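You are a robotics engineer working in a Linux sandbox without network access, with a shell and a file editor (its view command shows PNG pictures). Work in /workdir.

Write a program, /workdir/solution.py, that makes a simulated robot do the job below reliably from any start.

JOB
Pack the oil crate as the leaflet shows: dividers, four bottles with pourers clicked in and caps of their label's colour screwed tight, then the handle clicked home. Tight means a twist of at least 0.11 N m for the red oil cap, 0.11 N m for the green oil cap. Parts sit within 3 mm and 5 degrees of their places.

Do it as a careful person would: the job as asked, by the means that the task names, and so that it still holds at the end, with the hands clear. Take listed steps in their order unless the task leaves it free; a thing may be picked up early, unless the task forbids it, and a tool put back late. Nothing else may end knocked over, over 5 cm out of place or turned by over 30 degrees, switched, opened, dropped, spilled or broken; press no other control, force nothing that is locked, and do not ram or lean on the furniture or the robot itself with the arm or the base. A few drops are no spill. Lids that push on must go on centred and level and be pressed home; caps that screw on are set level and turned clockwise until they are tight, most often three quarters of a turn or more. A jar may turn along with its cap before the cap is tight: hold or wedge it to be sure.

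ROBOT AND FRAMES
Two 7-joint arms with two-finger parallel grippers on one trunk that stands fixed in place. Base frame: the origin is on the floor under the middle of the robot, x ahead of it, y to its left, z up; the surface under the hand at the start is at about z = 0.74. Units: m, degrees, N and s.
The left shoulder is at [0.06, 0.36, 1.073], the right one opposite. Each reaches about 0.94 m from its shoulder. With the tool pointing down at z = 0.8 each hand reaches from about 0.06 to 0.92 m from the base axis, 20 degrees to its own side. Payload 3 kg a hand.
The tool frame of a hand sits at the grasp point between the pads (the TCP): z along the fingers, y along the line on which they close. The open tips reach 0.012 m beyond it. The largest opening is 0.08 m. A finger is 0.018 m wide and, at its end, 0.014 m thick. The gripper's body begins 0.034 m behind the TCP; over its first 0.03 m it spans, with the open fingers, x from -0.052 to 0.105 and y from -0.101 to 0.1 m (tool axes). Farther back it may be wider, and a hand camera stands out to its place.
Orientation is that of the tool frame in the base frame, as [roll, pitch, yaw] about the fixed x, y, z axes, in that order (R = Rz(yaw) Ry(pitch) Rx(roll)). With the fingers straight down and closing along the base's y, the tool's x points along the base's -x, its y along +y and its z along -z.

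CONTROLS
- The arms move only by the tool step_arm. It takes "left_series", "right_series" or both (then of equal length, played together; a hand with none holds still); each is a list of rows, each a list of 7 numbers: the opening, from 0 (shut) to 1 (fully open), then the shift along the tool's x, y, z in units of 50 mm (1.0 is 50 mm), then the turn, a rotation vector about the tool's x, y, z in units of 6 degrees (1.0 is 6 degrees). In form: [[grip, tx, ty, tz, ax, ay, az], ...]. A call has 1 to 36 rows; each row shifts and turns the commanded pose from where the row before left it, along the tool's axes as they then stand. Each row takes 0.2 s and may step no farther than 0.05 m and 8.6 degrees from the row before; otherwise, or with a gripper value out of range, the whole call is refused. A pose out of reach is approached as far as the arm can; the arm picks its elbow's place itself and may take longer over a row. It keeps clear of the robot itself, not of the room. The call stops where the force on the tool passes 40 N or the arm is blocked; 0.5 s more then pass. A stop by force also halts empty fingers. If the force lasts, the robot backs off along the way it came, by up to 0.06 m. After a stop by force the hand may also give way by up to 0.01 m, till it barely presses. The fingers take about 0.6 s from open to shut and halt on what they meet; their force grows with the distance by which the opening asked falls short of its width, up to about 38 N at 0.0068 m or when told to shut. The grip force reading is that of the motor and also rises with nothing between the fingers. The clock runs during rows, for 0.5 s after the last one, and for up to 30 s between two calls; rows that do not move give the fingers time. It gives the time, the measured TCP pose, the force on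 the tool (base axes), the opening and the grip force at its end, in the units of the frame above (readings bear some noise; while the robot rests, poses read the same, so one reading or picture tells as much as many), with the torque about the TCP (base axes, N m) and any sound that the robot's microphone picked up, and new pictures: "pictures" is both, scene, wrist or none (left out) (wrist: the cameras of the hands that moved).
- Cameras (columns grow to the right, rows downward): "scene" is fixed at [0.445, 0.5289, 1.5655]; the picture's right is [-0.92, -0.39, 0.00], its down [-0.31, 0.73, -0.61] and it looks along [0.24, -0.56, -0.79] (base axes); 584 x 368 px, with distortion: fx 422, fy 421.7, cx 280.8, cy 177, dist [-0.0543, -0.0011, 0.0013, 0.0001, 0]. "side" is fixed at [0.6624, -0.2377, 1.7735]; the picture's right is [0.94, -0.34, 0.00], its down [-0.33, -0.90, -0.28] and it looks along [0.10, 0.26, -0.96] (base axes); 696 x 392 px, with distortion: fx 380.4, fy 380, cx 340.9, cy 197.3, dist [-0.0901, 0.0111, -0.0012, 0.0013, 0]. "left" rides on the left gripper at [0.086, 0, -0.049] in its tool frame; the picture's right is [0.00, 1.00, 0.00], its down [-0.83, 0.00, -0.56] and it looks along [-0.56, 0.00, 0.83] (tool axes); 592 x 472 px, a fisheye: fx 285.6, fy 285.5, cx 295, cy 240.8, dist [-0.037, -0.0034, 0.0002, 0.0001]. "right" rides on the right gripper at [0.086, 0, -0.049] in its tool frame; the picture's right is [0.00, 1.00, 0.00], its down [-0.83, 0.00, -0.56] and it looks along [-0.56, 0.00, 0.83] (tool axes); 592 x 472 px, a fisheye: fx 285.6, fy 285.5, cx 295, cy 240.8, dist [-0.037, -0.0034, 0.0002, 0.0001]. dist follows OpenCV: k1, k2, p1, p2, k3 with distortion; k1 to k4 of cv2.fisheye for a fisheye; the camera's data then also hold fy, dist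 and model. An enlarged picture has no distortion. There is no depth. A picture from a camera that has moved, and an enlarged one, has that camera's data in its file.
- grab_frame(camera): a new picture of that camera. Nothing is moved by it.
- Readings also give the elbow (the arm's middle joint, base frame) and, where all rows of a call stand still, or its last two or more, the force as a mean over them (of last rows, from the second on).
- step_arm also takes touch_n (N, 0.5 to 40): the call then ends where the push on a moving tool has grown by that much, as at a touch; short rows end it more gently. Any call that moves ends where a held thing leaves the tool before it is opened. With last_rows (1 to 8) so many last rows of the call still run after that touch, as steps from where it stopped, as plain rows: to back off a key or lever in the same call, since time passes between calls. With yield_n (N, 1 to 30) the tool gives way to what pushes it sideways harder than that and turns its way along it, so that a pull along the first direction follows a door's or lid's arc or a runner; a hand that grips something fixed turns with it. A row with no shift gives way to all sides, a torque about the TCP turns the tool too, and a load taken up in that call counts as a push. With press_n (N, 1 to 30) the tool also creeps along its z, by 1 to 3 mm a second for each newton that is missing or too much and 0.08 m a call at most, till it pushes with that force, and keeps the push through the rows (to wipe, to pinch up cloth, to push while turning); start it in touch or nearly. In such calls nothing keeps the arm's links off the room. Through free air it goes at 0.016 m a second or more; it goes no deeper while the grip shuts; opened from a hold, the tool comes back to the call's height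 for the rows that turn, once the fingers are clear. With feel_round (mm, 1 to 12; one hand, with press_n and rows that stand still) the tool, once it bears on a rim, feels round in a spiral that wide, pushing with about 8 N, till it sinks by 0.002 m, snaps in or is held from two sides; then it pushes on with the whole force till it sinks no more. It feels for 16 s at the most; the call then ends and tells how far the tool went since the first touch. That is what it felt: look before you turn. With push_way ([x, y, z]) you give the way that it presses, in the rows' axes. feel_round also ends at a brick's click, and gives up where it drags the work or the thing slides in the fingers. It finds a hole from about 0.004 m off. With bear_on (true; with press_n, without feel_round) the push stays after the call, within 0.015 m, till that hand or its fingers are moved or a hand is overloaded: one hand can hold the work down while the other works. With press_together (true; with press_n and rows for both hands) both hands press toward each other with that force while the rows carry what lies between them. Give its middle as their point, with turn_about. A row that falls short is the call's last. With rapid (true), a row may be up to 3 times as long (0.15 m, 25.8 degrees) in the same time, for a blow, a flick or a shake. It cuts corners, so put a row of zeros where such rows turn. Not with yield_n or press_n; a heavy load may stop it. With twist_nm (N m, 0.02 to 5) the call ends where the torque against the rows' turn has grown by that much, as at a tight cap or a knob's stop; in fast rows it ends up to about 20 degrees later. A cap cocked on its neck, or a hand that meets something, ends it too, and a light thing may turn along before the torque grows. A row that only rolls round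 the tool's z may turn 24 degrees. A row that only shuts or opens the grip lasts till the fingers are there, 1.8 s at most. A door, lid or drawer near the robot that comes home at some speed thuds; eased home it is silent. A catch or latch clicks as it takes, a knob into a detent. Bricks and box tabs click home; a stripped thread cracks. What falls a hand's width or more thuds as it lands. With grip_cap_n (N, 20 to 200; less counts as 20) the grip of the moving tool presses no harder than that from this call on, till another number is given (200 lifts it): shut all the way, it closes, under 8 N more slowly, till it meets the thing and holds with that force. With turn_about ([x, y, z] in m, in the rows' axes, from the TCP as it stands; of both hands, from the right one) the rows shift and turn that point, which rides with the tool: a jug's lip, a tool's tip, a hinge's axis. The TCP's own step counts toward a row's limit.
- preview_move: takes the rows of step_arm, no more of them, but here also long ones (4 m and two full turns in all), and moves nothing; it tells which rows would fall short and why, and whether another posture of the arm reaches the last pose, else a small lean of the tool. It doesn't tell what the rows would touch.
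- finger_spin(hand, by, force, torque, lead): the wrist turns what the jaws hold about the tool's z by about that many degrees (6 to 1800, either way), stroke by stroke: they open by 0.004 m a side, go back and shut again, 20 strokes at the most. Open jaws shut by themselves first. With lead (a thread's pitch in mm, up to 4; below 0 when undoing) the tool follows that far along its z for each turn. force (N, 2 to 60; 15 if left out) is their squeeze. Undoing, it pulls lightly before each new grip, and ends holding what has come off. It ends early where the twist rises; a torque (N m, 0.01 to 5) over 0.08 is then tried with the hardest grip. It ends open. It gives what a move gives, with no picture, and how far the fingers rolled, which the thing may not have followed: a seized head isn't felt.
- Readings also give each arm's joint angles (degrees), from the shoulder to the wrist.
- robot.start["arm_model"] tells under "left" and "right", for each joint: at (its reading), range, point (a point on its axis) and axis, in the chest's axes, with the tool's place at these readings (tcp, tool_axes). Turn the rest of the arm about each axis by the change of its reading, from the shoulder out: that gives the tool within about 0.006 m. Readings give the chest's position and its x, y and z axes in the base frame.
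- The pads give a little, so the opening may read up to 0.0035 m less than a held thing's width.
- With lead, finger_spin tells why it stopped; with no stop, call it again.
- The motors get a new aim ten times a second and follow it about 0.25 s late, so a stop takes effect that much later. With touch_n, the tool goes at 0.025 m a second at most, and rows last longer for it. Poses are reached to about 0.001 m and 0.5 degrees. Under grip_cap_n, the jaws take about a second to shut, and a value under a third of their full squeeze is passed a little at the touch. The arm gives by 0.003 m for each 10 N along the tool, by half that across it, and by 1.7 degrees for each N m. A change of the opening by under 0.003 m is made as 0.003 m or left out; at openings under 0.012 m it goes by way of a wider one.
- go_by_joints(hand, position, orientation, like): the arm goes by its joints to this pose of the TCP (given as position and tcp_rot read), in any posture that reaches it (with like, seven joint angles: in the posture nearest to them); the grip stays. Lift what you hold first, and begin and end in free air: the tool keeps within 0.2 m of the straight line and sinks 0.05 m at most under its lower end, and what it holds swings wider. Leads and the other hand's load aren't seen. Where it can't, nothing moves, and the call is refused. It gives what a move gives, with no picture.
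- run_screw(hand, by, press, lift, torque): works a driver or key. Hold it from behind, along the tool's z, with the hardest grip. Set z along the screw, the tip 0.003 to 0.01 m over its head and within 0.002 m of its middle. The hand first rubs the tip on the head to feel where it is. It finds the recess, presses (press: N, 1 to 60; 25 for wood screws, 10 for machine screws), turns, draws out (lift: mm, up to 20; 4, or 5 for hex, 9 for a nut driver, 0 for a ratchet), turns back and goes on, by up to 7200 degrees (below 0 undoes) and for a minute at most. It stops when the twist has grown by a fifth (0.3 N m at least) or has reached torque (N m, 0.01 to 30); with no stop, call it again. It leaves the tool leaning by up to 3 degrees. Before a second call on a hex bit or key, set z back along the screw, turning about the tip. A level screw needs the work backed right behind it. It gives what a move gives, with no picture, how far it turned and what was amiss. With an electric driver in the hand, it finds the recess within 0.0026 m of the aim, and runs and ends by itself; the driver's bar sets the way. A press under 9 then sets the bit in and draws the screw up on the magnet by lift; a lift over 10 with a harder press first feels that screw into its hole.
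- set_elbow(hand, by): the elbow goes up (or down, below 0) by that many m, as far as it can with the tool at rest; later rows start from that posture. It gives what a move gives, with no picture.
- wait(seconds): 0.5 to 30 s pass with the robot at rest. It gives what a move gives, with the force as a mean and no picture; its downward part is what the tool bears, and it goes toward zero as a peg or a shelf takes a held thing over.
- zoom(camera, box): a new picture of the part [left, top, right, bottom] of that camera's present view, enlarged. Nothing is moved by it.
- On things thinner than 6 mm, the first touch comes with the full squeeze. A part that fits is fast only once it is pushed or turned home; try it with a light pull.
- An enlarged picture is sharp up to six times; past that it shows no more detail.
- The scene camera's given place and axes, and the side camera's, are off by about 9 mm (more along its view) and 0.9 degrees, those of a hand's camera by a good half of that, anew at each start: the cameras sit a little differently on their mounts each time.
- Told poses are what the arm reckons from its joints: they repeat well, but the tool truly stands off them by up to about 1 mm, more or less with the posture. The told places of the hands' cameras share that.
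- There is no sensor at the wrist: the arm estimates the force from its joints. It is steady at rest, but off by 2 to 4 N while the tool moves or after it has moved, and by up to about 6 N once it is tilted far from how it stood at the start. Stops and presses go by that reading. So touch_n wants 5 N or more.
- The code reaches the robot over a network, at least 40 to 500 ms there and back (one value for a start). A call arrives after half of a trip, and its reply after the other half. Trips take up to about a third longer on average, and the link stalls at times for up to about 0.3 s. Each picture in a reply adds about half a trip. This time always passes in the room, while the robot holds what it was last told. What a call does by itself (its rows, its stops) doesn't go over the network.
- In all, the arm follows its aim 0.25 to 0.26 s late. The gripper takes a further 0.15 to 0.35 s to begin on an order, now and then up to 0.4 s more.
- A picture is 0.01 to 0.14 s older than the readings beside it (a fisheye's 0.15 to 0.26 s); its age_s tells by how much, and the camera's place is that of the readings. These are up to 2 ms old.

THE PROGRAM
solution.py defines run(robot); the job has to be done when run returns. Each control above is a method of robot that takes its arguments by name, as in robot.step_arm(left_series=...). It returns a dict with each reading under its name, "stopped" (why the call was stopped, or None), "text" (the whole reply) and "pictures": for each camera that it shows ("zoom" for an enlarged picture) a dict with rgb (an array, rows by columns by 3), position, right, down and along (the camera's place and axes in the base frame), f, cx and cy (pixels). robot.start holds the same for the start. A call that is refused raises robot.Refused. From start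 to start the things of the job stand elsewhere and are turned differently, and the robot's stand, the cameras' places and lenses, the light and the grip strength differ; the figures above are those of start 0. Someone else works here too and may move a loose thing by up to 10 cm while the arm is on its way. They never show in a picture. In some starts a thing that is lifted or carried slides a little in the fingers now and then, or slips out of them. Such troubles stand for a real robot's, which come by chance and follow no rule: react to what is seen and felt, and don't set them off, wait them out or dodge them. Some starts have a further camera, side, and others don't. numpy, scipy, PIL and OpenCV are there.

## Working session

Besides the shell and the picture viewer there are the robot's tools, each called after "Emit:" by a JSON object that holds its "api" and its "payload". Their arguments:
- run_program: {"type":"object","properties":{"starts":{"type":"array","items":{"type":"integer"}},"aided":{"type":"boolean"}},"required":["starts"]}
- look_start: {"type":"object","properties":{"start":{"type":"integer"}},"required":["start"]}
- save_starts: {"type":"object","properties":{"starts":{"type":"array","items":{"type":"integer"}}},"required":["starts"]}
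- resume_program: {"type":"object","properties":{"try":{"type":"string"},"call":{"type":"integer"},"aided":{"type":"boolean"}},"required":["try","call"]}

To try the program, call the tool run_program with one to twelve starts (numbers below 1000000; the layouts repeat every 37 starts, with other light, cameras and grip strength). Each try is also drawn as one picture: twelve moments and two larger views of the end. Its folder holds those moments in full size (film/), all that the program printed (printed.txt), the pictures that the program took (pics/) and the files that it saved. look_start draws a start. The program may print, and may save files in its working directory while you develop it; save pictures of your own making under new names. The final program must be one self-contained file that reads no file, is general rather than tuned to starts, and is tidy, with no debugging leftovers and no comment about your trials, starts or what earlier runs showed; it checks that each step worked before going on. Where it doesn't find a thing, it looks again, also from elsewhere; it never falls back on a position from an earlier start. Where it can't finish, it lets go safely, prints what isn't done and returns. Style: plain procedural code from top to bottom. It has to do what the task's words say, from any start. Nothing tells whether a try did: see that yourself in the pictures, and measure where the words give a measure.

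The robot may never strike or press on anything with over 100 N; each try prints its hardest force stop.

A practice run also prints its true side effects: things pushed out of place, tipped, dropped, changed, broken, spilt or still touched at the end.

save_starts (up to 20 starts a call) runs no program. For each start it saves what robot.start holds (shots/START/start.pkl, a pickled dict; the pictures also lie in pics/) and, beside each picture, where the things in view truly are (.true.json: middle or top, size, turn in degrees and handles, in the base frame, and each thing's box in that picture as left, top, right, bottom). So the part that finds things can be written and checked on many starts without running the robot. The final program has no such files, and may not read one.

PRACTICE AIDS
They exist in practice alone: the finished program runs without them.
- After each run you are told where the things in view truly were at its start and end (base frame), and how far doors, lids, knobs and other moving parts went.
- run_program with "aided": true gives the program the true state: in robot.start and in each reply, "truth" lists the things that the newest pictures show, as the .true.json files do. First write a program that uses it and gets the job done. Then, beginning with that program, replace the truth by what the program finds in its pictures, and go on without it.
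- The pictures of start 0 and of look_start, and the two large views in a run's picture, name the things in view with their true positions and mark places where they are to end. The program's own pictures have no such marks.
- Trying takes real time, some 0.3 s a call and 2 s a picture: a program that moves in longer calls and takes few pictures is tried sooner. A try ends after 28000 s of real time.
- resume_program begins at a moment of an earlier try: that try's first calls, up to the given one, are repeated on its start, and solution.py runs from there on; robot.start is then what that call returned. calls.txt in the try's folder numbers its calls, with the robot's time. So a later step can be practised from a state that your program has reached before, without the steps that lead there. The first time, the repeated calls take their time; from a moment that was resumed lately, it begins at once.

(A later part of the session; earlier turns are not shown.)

```bash
cd /workdir; cat src/g_plan.py
```

```text
# ---------------------------------------------------------------- choosing grips and ways

# For each family: how wide it is between the pads, and how much wider the fingers open around it.
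GRIP_WIDTH = {"crate": 0.0088, "divider": 0.005, "bottle": 0.026, "pourer": 0.013, "cap": 0.032, "handle": 0.013}
GRIP_PLAY = {"crate": 0.016, "divider": 0.018, "bottle": 0.016, "pourer": 0.014, "cap": 0.016, "handle": 0.016}
RELEASE_PLAY = 0.008

# Where along its axis a toppled thing is held, and how wide it is there.
TOPPLED_GRIP = {"pourer": (0.0105, 0.0225), "cap": (0.015, 0.032)}

STEEPEST_LEAN = 55
FINGERTIP = 0.012


def hand_boxes(opening):
    """Low and high corners of the boxes that make up the half of a hand on its +y side."""
    half = opening / 2
    return np.array([[(-0.0095, half, -0.008), (0.0095, half + 0.0145, FINGERTIP)],
                     [(-0.012, half + 0.004, -0.034), (0.012, half + 0.026, -0.008)],
                     [(-0.026, 0, -0.105), (0.026, 0.103, -0.034)],
                     [(-0.053, 0, -0.09), (0.106, 0.017, -0.034)],
                     [(-0.05, 0, -0.2), (0.05, 0.105, -0.105)]])


def hand_points(opening, step):
    half = np.vstack([grid(*[np.linspace(a, b, int((b - a) / step) + 2) for a, b in box.T])
                      for box in hand_boxes(opening)])
    return np.vstack([half, half * (1, -1, 1)])


HAND_CORNERS = hand_points(0.04, 1)


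def obstacles(*ignored):
    """Points of all that stands around, and the thing to which each belongs."""
    things = [thing for thing in world.things
              if not (thing.holder or thing in ignored or thing.seat and world.crate.holder)]
    clouds = [world.fixtures] + [cloud_of(thing) for thing in things]
    return np.vstack(clouds), np.repeat(np.array([None] + things), [len(cloud) for cloud in clouds])


def is_toppled(thing):
    """Tells of a small part whether it lies; one hand can stand it up."""
    return is_round(thing) and tilt_of(thing.pose) > 20


def has_fallen(thing):
    """Tells of a big part whether it lies; it takes both hands to bring it upright."""
    return not is_round(thing) and slant_of(thing.pose) > 20


def can_park(thing):
    return thing is not None and not thing.seat and family(thing) in ("bottle", "pourer", "cap")


def gaps_to_hand(local, opening):
    """Distances from the hand of points that are given in the tool's axes."""
    boxes, local = hand_boxes(opening)[:, :, None], np.c_[local[:, 0], abs(local[:, 1]), local[:, 2]]
    return np.linalg.norm(np.maximum(boxes[:, 0] - local, local - boxes[:, 1]).clip(0), axis=2).min(0)


def off_middle(hand, tool):
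    return abs(angles_of(hand, tool)[0] - middle_yaw(hand, tool[:3, 3]))


def rate(hand, tool, opening, around):
    """The cost of a tool pose, and the loose things that would have to make way for it."""
    spare, twist = spare_reach(hand, tool), off_middle(hand, tool)
    if spare < 0.004 or twist > 150 or SIDE[hand] * tool[1, 3] < -0.25 or tilt_of(tool) < 180 - STEEPEST_LEAN:
        return np.inf, set()
    corners = apply(tool, HAND_CORNERS)
    if (corners[:, 2] - level_at(corners)).min() < 0.0005:
        return np.inf, set()
    points, owners = around
    local = apply(inverse(tool), points)
    near = (abs(local[:, :2]).max(1) < 0.13) & (local[:, 2] < 0.03)
    gaps = gaps_to_hand(local[near], opening)
    blockers = set(filter(can_park, set(owners[near][gaps < 0.004])))
    gap = gaps[[owner not in blockers for owner in owners[near]] if blockers else ...].min(initial=1)
    if gap < 0.001:
        return np.inf, set()
    cost = ramp(gap, 0.016, 0.004) + 6 * ramp(gap, 0.004, 0.001) + ramp(spare, 0.02, 0.004) + 0.4 * (twist / 150) ** 2
    return cost + 3 * len(blockers), blockers


def way_to_hold(hold, width, cost=0.0, lean=np.eye(4), rest=np.eye(4), slack=0.003):
    """The tool's pose in a thing's axes; the thing may follow a lean of the tool, and may be put down at a slant."""
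    return SimpleNamespace(hold=hold, width=width, cost=cost, lean=lean, rest=rest, slack=slack)


def toppled_holds(thing):
    """Holds from the side of the thing's top, each with the least slant at which it can then be put down."""
    (height, width), tilt = TOPPLED_GRIP[family(thing)], tilt_of(thing.pose)
    upward = thing.pose[2, :3]
    spins = [bearing(-upward)] if tilt < 170 else range(0, 360, 30)
    slants = sorted(turn[1] + more for turn, _, _ in RESTS[thing.kind] for more in range(0, 32, 2))
    rests = [resting(thing.kind, (0, slant, 0)) for slant in slants if slant < tilt - 20]
    ways = []
    for spin, pitch, yaw, beyond in grid(spins, span(54, 3), (0, 180), (0, 0.003, 0.006)):
        hold = frame((0, 0, height), (0, pitch - tilt, 0)) @ tool_pose((0, 0, beyond), yaw)
        rest = next((rest for rest in rests if apply(rest @ hold, HAND_CORNERS)[:, 2].min() > 0.002), None)
        if rest is not None:
            spun = upright(0, 0, 0, spin)
            steepest = max(abs(pitch), abs(pitch - tilt + tilt_of(rest)))
            cost = 0.15 * tilt_of(rest) + 0.02 * steepest + 50 * beyond
            ways.append(way_to_hold(spun @ hold, width, cost, rest=rest @ inverse(spun)))
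    return ways


def rough_holds(thing):
    """Steeply leaning holds on a small part, which serve only to carry it, as it rests, to a place with more room."""
    middle, ways = apply(thing.pose, TOPPLED_GRIP[family(thing)][0] * UP), []
    rest = shifted(thing.pose, -vec(*middle[:2], cloud_of(thing)[:, 2].min()))
    for yaw, pitch, beyond in grid(range(0, 360, 15), span(48, 8), (0, 0.004, 0.008)):
        tool = tool_pose(middle, yaw) @ frame(turn=(0, pitch, 0)) @ frame((0, 0, -beyond))
        width = np.ptp(cloud_of(thing) @ tool[:3, 1])
        askew = abs(np.sin(2 * np.arccos(np.clip(thing.pose[:3, 2] @ tool[:3, 1], -1, 1))))
        cost = 0.03 * abs(pitch) + 150 * beyond + 2 * askew
        ways.append(way_to_hold(inverse(thing.pose) @ tool, width, cost, rest=rest, slack=0.35 * width))
    return ways


def pinches(thing):
    """Holds across the width of a big part that lies, which leave its top free for the other hand."""
    if family(thing) == "divider":
        sites = [(frame((along, 0, 0.028), (side, 0, 0)), 0.056) for side, along in grid((90, -90), (-0.046, 0.046))]
        beyonds, pitches, rolls = (0.006, 0.0105, 0.012), span(15, 15), span(18, 3)
    elif family(thing) == "bottle":
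        sites = [(upright(0, 0, 0.05 + along, side) @ frame(turn=(0, 90, 0)), 0.058 if side % 90 else 0.046)
                 for side, along in grid(range(0, 360, 45), span(0.03, 0.015))]
        beyonds, pitches, rolls = (0, 0.006, 0.012), span(45, 15), [0]
    else:
        sites = [(frame((leg, 0, 0.08 + along), (side, 0, 0)) @ upright(0, 0, 0, 90), 0.0055)
                 for leg, side, along in grid((-0.06325, 0.06325), (90, -90), span(0.03, 0.015))]
        beyonds, pitches, rolls = (0, 0.005, 0.009), span(15, 15), [0]
    ways = []
    for (site, width), beyond, pitch, roll in product(sites, beyonds, pitches, rolls):
        turned = site @ frame(turn=(roll, pitch, 0))
        if abs((thing.pose @ turned)[2, 1]) < (0.08 if roll else 0.4) and tilt_of(thing.pose @ turned) < STEEPEST_LEAN:
            sunk, across = width * np.sin(np.radians(abs(roll))) / 2, width * np.cos(np.radians(roll))
            cost = 150 * beyond + 0.04 * abs(pitch) + 0.1 * abs(roll)
            for yaw in (0, 180):
                hold = turned @ tool_pose((0, 0, beyond - sunk), yaw)
                ways.append(way_to_hold(hold, across, cost, slack=0.25 * width + 0.002))
    return ways


def divider_holds(thing):
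    """Holds on the upper edge; a standing divider has play in its stand and follows a slight roll of the tool."""
    fallen, ways = has_fallen(thing), []
    edges, rolls = ((0, 180), [0]) if fallen else ([180 * (tilt_of(thing.pose) > 90)], span(14, 2))
    for edge, along, yaw, roll in grid(edges, (0, -0.016, 0.016, -0.028, 0.028), (0, 180), rolls):
        hold = frame((0, 0, 0.028), (edge, 0, 0)) @ tool_pose((along, 0, 0.019), yaw)
        lean = frame((0, 0, 0.041), (roll, 0, 0)) @ frame((0, 0, -0.041))
        if fallen or abs((thing.pose @ hold @ lean)[2, 1]) < np.sin(np.radians(7)):
            ways.append(way_to_hold(hold, GRIP_WIDTH["divider"], 60 * abs(along) + 0.3 * abs(roll), lean))
    return ways


def holds(thing):
    width = GRIP_WIDTH[family(thing)]
    if is_toppled(thing):
        return toppled_holds(thing)
    if family(thing) == "crate":
        return [way_to_hold(upright(0, 0, 0, side) @ tool_pose((0.0556, along, 0.058), yaw), width)
                for side, along, yaw in grid(range(0, 360, 90), (-0.027, 0.027), (90, -90))]
    if family(thing) == "divider":
        return divider_holds(thing)
    if family(thing) == "handle":
        return [way_to_hold(tool_pose((0, 0, 0.15), yaw, (roll, 0, 0)), width, 0.15 * abs(roll))
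                for yaw, roll in grid((0, 180), span(24, 3))]
    height = {"bottle": 0.121, "pourer": 0.0265, "cap": 0.027}[family(thing)]
    return [way_to_hold(tool_pose((0, 0, height + 0.00012 * abs(pitch)), yaw) @ frame(turn=(0, pitch, 0)),
                        width, 0.6 * abs(pitch))
            for yaw, pitch in grid(range(0, 360, 15), span(14, 7))]


def failures_near(hand, pick):
    """The cost of trying again what went wrong before."""
    return 3 * sum(hand == other and apart(pick, failed) < 0.02 and np.linalg.norm(turn_of(inverse(pick) @ failed)) < 25
                   for other, failed in world.failed_picks)


def reachable(hand, thing, ways):
    """Those of the ways that are open to this hand where the thing rests, cheapest first."""
    around, options = obstacles(thing), []
    for way in sorted(ways, key=lambda way: way.cost):
        if options and way.cost > min(option.cost for option in options) + 4:
            break
        pick = thing.pose @ way.hold @ way.lean
        cost, blockers = rate(hand, pick, way.width + GRIP_PLAY[family(thing)], around)
        cost += failures_near(hand, pick)
        if cost < np.inf:
            options.append(amended(way, cost=way.cost + cost, hand=hand, thing=thing, pick=pick,
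                                   blockers=blockers, passing=None))
    return sorted(options, key=lambda option: option.cost)


def hands_clear(pinch, way, leeway):
    """Tells whether both hands can hold one thing in these ways, and whether each can draw back from there."""
    points = hand_points(way.width + leeway, 0.012)
    between = inverse(pinch.hold) @ way.hold
    apart_by = [frame((0, 0, back)) @ between for back in (0, 0.03, 0.06)]
    apart_by += [between @ frame((0, 0, -back)) for back in (0.03, 0.06)]
    return all(gaps_to_hand(apply(pose, points), pinch.width + leeway).min() > 0.007 for pose in apart_by)


def meeting_pose(holds_of, most_twist):
    """The pose at which both hands can hold a thing, each leaning in from its own side; or None."""
    left, right = [holds_of[hand] for hand in HANDS]
    turn = Rotation.align_vectors([-UP, (0, -1, 0)], [left[:3, 2] + right[:3, 2], left[:3, 2] - right[:3, 2]])[0]
    vee = frame(turn=turn.as_rotvec(degrees=True)) @ frame(-(left[:3, 3] + right[:3, 3]) / 2)
    for yaw in sorted(span(40, 20), key=abs):
        pose = upright(min(tray[0, 3] for tray in world.trays) - 0.06, 0, 1.02, yaw) @ vee
        if all(off_middle(hand, pose @ hold) < most_twist and spare_reach(hand, pose @ hold) > 0.02
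               and tilt_of(pose @ hold) > 130 for hand, hold in holds_of.items()):
            return pose
    return None


def passed_on(hand, thing):
    """The ways in which this hand can get a fallen thing from the other one, which pinches it as it lies."""
    giver, options = OTHER[hand], []
    first_steps = reachable(giver, thing, pinches(thing))[:40]
    for way in [way for way in holds(thing) if way.cost < 2]:
        for most_twist, pinch in product((110, 135), first_steps):
            meeting = meeting_pose({giver: pinch.hold, hand: way.hold}, most_twist)
            if meeting is not None and hands_clear(pinch, way, GRIP_PLAY[family(thing)]):
                cost = 4 + pinch.cost + way.cost + 4 * (most_twist > 110)
                options.append(amended(way, cost=cost, hand=hand, thing=thing, pick=pinch.pick,
                                       blockers=pinch.blockers, passing=pinch, meeting=meeting))
                break
    return options


def pick_options(hand, thing, ways_to_hold=holds):
    """The ways in which this hand can come to hold the thing, cheapest first."""
    options = reachable(hand, thing, ways_to_hold(thing))[:4 if is_round(thing) else 30]
    return sorted(options + (passed_on(hand, thing) if has_fallen(thing) else []), key=lambda option: option.cost)


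def all_pick_options(thing, ways_to_hold=holds):
    options = [option for hand in HANDS for option in pick_options(hand, thing, ways_to_hold)]
    return sorted(options, key=lambda option: option.cost)


def turned_away(thing, pose):
    """The cost of laying a small part down with its top away from the robot, where it is hard to take again."""
    if not is_round(thing) or tilt_of(pose) < 45:
        return 0
    return abs(wrap(bearing(pose[:3, 2]) - bearing(-pose[:3, 3]))) / 30


def plan_move(options, targets, ignored=()):
    """The cheapest pick together with a way to put the thing at one of the target poses, or None."""
    best = None
    for option in options:
        hand, around = option.hand, obstacles(option.thing, *ignored)
        for target in targets:
            if best and option.cost >= best.cost:
                break
            put = target @ option.rest @ option.hold
            cost, blockers = rate(hand, put, option.width + RELEASE_PLAY, around)
            cost += option.cost + abs(angles_of(hand, put)[0] - angles_of(hand, option.pick)[0]) / 900
            cost += turned_away(option.thing, target @ option.rest)
            if cost < (best.cost if best else np.inf):
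                blockers |= option.blockers
                best = amended(option, cost=cost, blockers=blockers, target=target @ option.rest, put=put)
    return best


def turned_alike(pose, step):
    return [pose @ upright(0, 0, 0, yaw) for yaw in range(0, 360, step)]


def within_reach(hand, tool):
    toward = heading(bearing(SHOULDER[hand] - tool[:3, 3]))
    while spare_reach(hand, tool) < 0.004:
        tool = shifted(tool, 0.003 * toward)
    return tool


def route_down(hand, goal):
    """Poses that lead to a goal close by: level till over it, then down."""
    return [shifted(goal, max(0, world.aim[hand][2, 3] - goal[2, 3]) * UP), goal]


def skyline(points, spread):
    """A function that tells how far given points lie below the highest of these points within the spread."""
    origin = vec(AREA[0][0] - 0.3, AREA[1][0] - 0.3)
    heights = np.full((260, 400), TRAY, np.float32)

    def cells(places):
        return tuple(np.clip(((places[:, :2] - origin) / 0.005).astype(int), 0, np.array(heights.shape) - 1).T)

    np.maximum.at(heights, cells(points), points[:, 2])
    heights = cv2.dilate(heights, cv2.getStructuringElement(cv2.MORPH_ELLIPSE, (2 * round(spread / 0.005) + 1,) * 2))
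    return lambda places: heights[cells(places)] - places[:, 2]


def route(hand, goal):
    """Poses that lead to the goal: up, across above all that stands between, and down."""
    start, held, depth_of = world.aim[hand], held_by(hand), skyline(obstacles()[0], 0.02)
    body = hand_points(max(width_of(hand), world.opening[hand]), 0.015)
    if held:
        body = np.vstack([body, apply(held.grip, SHAPES[held.kind].cloud) + 0.012 * UP])
    top = max(start[2, 3], goal[2, 3])
    for pose in [start] + steps_between(hand, start, goal, 0.015):
        top = max(top, pose[2, 3] + 0.015 + depth_of(apply(pose, body)).max())
    corners = [shifted(pose, (top - pose[2, 3]) * UP) for pose in (start, goal) if top > pose[2, 3] + 0.001]
    return [within_reach(hand, corner) for corner in corners] + [goal]


def lying_flat(thing):
    """The pose of a fallen part once it has sunk flat on the table."""
    sides = [thing.pose[:3, :3] @ heading(side) for side in range(90, 450, 90 if family(thing) == "bottle" else 180)]
    middle = middle_of(thing)
    pose = frame(middle, turn_between(max(sides, key=lambda side: side[2]), UP)) @ shifted(thing.pose, -middle)
    return shifted(pose, (TABLE - apply(pose, SHAPES[thing.kind].cloud)[:, 2].min()) * UP)


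def slides(thing):
    """Straight ways along which a fallen part can slide to where it can be pinched, each with its cost and blockers."""
    points, owners = around = obstacles(thing)
    loose = np.array([can_park(owner) for owner in owners])
    depth_of, cloud, flat = skyline(points[~loose], 0.005), cloud_of(thing), Thing(thing.kind, lying_flat(thing))
    level_pinches = [pinch for pinch in pinches(flat) if tilt_of(flat.pose @ pinch.hold) > 179]
    for direction, length in grid(range(0, 360, 20), np.arange(0.02, 0.17, 0.02)):
        way = length * heading(direction)
        swept = [cloud + part * way for part in np.linspace(0, 1, 12)]
        snags = [(depth_of(places) > 0.006).sum() for places in swept]
        end = Thing(thing.kind, shifted(flat.pose, way + (level_at(middle_of(flat) + way) - TABLE) * UP))
        if room_at(cloud_of(end)).min() < 0.003 or depth_of(cloud_of(end)).max() > 0.006:
            continue
        cost, blockers = min((rate(hand, end.pose @ pinch.hold, pinch.width + GRIP_PLAY[family(thing)], around)
                              for hand in HANDS for pinch in level_pinches), key=lambda rating: rating[0])
        met = set(owners[loose][cKDTree(np.vstack(swept)[:, :2]).query(points[loose, :2])[0] < 0.01])
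        cost += 15 * length + 3 * len(met - blockers) + 100 * (max(snags) - snags[0]) / len(cloud)
        if cost < np.inf:
            yield SimpleNamespace(cost=cost, blockers=blockers | met, way=way, end=end, swept=np.vstack(swept))


def plan_slide(thing):
    """The cheapest way to slide a fallen part to open ground under shut fingers, or None."""
    around, best, middle = obstacles(thing), None, middle_of(thing)
    spots = middle + 0.6 * (cloud_of(thing)[::len(cloud_of(thing)) // 16] - middle)
    spots[:, 2] += skyline(cloud_of(thing), 0.01)(spots) + FINGERTIP
    for slide in sorted(slides(thing), key=lambda slide: slide.cost)[:6]:
        for hand, spot, yaw in product(HANDS, spots, range(0, 360, 30)):
            last = vec(*(spot + slide.way)[:2], cloud_of(slide.end)[:, 2].max() + FINGERTIP)
            tools = [tool_pose(place, yaw) for place in np.linspace(spot, last, 4)]
            cost = slide.cost + 30 * np.linalg.norm((spot - middle)[:2]) + failures_near(hand, tools[0])
            blockers = slide.blockers
            for tool in tools:
                if cost < (best.cost if best else np.inf):
                    more, in_the_way = rate(hand, tool, 0, around)
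                    cost, blockers = cost + more - 3 * len(in_the_way & blockers), blockers | in_the_way
            if cost < (best.cost if best else np.inf):
                best = amended(slide, cost=cost, blockers=blockers, hand=hand, thing=thing, width=0,
                               pick=tools[0], put=tools[-1], passing=None)
    return best
```

```bash
cd /workdir; cat src/h_look.py
```

```text
# ---------------------------------------------------------------- keeping track of things

# Poses of the right hand for looking over the table (x, y, yaw, lean); the left hand mirrors them.
SURVEY = [(0.66, -0.34, -75, (0, 0, 0)), (0.60, -0.32, 0, (0, 15, 0)), (0.80, -0.32, 0, (0, -12, 0)),
          (0.70, -0.28, 80, (15, 0, 0)), (0.76, -0.32, 170, (0, 0, 0))]

# How far a held thing is searched for, and how far it is likely to have slid: shifts and turns in the tool's axes.
# A held divider is seen only edge-on, which tells too little.
GRIP_RANGES = {"bottle": (0, 0, 0.003, 3, 8, 6), "pourer": (0.003, 0, 0.002, 0, 12, 0), "cap": (0.003, 0, 0, 0, 10, 0),
               "handle": (0.006, 0, 0, 8, 5, 0), "pinch": (0.006, 0, 0.003, 8, 10, 0)}
GRIP_SPREADS = {"bottle": (0.001, 0.0003, 0.001, 1, 2, 3), "pourer": (0.001, 0.0003, 0.001, 1, 3, 0),
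                "cap": (0.001, 0.0003, 0.0002, 1, 3, 0), "handle": (0.002, 0.0003, 0.001, 4, 2, 0.5),
                "pinch": (0.003, 0.0005, 0.002, 3, 4, 1)}


def survey(attempt):
    """Pictures of the table from both hands; each further attempt takes them from other places."""
    aside = 0.06 * heading(137 * attempt) * (attempt > 0)
    views = []
    for x, y, yaw, lean in SURVEY:
        goals = {"right": tool_pose(vec(x, y, 1.03) + aside, yaw, lean),
                 "left": tool_pose(vec(x, -0.14 - y, 1.03) + aside, -yaw, vec(*lean) * (-1, 1, 1))}
        series = {hand: rows_through(hand, [within_reach(hand, goals[hand])], 0.045) + still(hand, 2) for hand in HANDS}
        pictures = play(series, "wrist")["pictures"]
        views += [view_from(hand, pictures[hand]) for hand in HANDS]
    return views


def parent_of(seat):
    return seat.below.part if seat.below else world.crate


def seat_pose(seat):
    return parent_of(seat).pose @ seat.pose


def cloud_in(seat):
    return apply(seat_pose(seat), SHAPES[seat.kind].cloud)


def open_seats():
    """The seats of the present step that still need work."""
    seats = [seat for seat in world.seats if not seat.done]
    return [seat for seat in seats if seat.stage == seats[0].stage]


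def loose_things():
    return [thing for thing in world.things if thing is not world.crate and not thing.seat]


def relocate(thing, pose):
    """Notes a thing's new pose, and that of all that is packed in it."""
    change = pose @ inverse(thing.pose)
    for other in world.things:
        if other.seat and parent_of(other.seat) is thing:
            relocate(other, change @ other.pose)
    thing.pose = pose


def forget(thing):
    world.things.remove(thing)
    if thing.seat:
        thing.seat.part = None


def put_on_level(thing):
    """Sets the height of a loose thing by the surface on which it rests."""
    points = cloud_of(thing)
    lowest = points[:, 2].min()
    gap = level_at(points[points[:, 2] < lowest + 0.002].mean(0)) - lowest
    if abs(gap) < (0.008 if is_round(thing) else 0.004):
        relocate(thing, shifted(thing.pose, gap * UP))


def locate(thing, views, shift, turn, rise, least=FAIR_FIT):
    """Measures a resting thing anew close to where it was; tells whether it is there."""
    pose, quality = fit_resting(thing, views, shift, turn, rise)
    if quality < CLEAR_FIT[family(thing)] and not thing.seat:
        wider = fit_resting(thing, views, 2.5 * shift, 2.5 * turn, rise)
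        pose, quality = max((pose, quality + 0.03), wider, key=lambda fit: fit[1])
    if quality > least[family(thing)]:
        relocate(thing, pose)
    return quality > least[family(thing)]


def check_crate(view):
    if not locate(world.crate, [view], 0.006, 4, 0.001):
        raise Trouble("the crate isn't where it was")


def measure_grip(thing, views, sort=None):
    """Measures how a thing sits in the fingers; tells whether it was seen."""
    sort, before = sort or family(thing), thing.grip
    ranges, spreads = vec(*GRIP_RANGES[sort]), vec(*GRIP_SPREADS[sort])

    def fit_from(slip):
        thing.grip = slip @ before
        grip, quality, count = fit_pose(thing, views, ranges, spreads, np.eye(4))
        return quality * min(1, count / 20), grip

    quality, grip = fit_from(np.eye(4))
    if quality < max(0.56, CLEAR_FIT[family(thing)]):
        ranges[2], spreads[[0, 2]] = 0.003, 0.002
        asides = [0] if ranges[0] else span(0.005, 0.005)
        slips = [frame((aside, 0, sunk), (0, pitch, 0))
                 for aside, sunk, pitch in grid(asides, 0.005 + span(0.01, 0.005), span(14, 14))]
        quality, grip = max([(quality + 0.1, grip), *map(fit_from, slips)], key=lambda fit: fit[0])
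    thing.grip = grip if quality > 0.45 else before
    thing.pose = tool_of(thing.holder) @ thing.grip
    return quality > 0.45


def calibrate(views):
    """Finds out how the hand cameras sit and see, and finds the crate on the way."""
    own = {hand: [view for view in views if view.hand == hand] for hand in HANDS}
    for hand in HANDS:
        calibrate_on_fingers(hand, own[hand])
        measure_wood(hand, own[hand])
    if find_missing(views, "crate"):
        world.crate = world.things[0]
        for hand in HANDS:
            calibrate_on_crate(hand, own[hand])


def find_crate_again(views):
    """Looks for a crate that has been moved, with all that is in it; tells whether it was found."""
    crate, things = world.crate, world.things
    world.things = [thing for thing in things if thing.holder]
    found = find_missing(views, "crate")
    world.things = things
    if found:
        turn = wrap(yaw_of(found[0].pose) - yaw_of(crate.pose), 180)
        relocate(crate, upright(*found[0].pose[:3, 3], yaw_of(crate.pose) + turn))
    return bool(found) and locate(crate, nearest_views(crate, views, 4), 0.004, 3, 0.002)


def has_strayed(hand, limit=60):
    """Tells of an empty arm whether its elbow has wandered far from the usual posture, in which it reads truest."""
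    return abs(world.reading[hand + "_joint angles"][2]) > limit and not held_by(hand)


def send_home(hand):
    move(hand, *route(hand, tool_pose(HOME[hand], 0)))
    if has_strayed(hand, 25):
        with suppress(world.robot.Refused):
            call("go_by_joints", hand=hand, position=list(HOME[hand]), orientation=[180, 0, 180], like=USUAL_POSTURE)


def make_way_for(hand):
    for either in HANDS:
        if has_strayed(either) or either in world.busy - {hand}:
            send_home(either)
    world.busy = {hand}


def inspect(thing, earlier_views=()):
    """Looks closely, from two sides, at how a thing rests near its place."""
    place = middle_of(thing)
    hand = "left" if place[1] > -0.05 else "right"
    make_way_for(hand)
    world.opening[hand] = FULL_OPENING
    views = []
    for turn in (-50, 50):
        poses = [within_reach(hand, tool_pose(place + rise * UP, middle_yaw(hand, place) + turn))
                 for rise in np.arange(0.06, 0.25, 0.02)]
        ratings = [rate(hand, pose, FULL_OPENING, obstacles()) for pose in poses]
        pose = next((pose for pose, (cost, blockers) in zip(poses, ratings) if cost < 2 and not blockers), poses[-1])
        views.append(look(hand, *route(hand, pose)))
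    forget(thing)
    known, area = len(world.things), area_around(place, 0.06 + SHAPES[thing.kind].high[2] / 2)
    if is_round(thing):
        find_missing(views, thing.kind, area)
    else:
        views += earlier_views
        as_before = thing, fit_freely(thing, nearest_views(thing, views, 5))
        accept([as_before, *fallen_fits(views, thing.kind, area)], GOOD_FIT)
    if len(world.things) == known:
        raise Trouble(f"the {thing.kind} can't be made out")
    put_on_level(world.things[known])


def find_in_seat(seat, views):
    """Looks whether a missing part has dropped into this seat."""
    thing, fits = Thing(seat.kind, None, seat=seat), []
    for height in (0, 0.005, 0.01, 0.015):
        thing.pose = shifted(seat_pose(seat), height * UP)
        fits.append(fit_resting(thing, nearest_views(thing, views, 4), 0.002, 2, 0.003))
    thing.pose, quality = max(fits, key=lambda fit: fit[1])
    if quality > GOOD_FIT[family(thing)]:
        seat.part = thing
        world.things.append(thing)


def tell_dividers_apart(views):
    """Settles which way up the standing dividers are; where their slots hardly show, as the open seats want them."""
    dividers = [thing for thing in loose_things() if thing.kind == "divider" and slant_of(thing.pose) < 20]
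    wanted = {tilt_of(seat.pose) > 90 for seat in world.seats if seat.kind == "divider" and not seat.part}
    fits = []
    for divider in dividers:
        fits.append([])
        for pose in (divider.pose, turned_in_place("divider", divider.pose, (180, 0, 0))):
            divider.pose = pose
            fits[-1].append(fit_resting(divider, nearest_views(divider, views, 8), 0, 0))

    def merit(choice):
        return sum(quality for _, quality in choice) + 0.05 * len(wanted & {tilt_of(pose) > 90 for pose, _ in choice})

    for divider, (pose, _) in zip(dividers, max(product(*fits), key=merit)):
        divider.pose = pose


def take_stock(views):
    """Brings the list of things up to date; returns the kinds that are still missing."""
    world.trays = find_trays(views, cells_of(AREA)) or world.trays
    if not (locate(world.crate, nearest_views(world.crate, views, 4), 0.008, 8, 0.002) or find_crate_again(views)):
        return ["crate"]
    unsure = []
    for thing in world.things:
        if thing is not world.crate and not (thing.seat and thing.seat.done):
            least = FAIR_FIT if thing.seat else CLEAR_FIT
            if not locate(thing, nearest_views(thing, views, 4), 0.008, 8, 0.002, least):
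                unsure.append(thing)
    for thing in unsure:
        forget(thing)
    for seat in open_seats():
        if not seat.part and missing_count(seat.kind):
            find_in_seat(seat, views)
    for kind in COUNTS:
        find_missing(views, kind, hints=[thing.pose for thing in unsure if thing.kind == kind])
    tell_dividers_apart(views)
    for thing in world.things:
        if not thing.seat:
            put_on_level(thing)
    return [kind for kind in COUNTS if missing_count(kind)]


def look_over_table():
    for hand in HANDS:
        world.opening[hand] = FULL_OPENING
        lift(hand, max(0, 1.03 - tool_of(hand)[2, 3]))
    for hand in filter(has_strayed, HANDS):
        send_home(hand)
    world.busy = set(HANDS)
    for attempt in range(4):
        views = survey(attempt)
        if not world.crate:
            calibrate(views)
        missing = take_stock(views) if world.crate else ["crate"]
        if not missing:
            break
    else:
        raise Trouble("can't find: " + ", ".join(missing))
    if not world.stands:
        world.stands = [(thing.pose.copy(), *STANDS[thing.kind]) for thing in world.things if thing.kind in STANDS]
    map_table(views)
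    for thing in list(world.things):
        leans = not is_round(thing) and slant_of(thing.pose) > (12 if thing.kind == "divider" else 0.1)
        if not thing.seat and (is_toppled(thing) or leans):
            inspect(thing, views)
```

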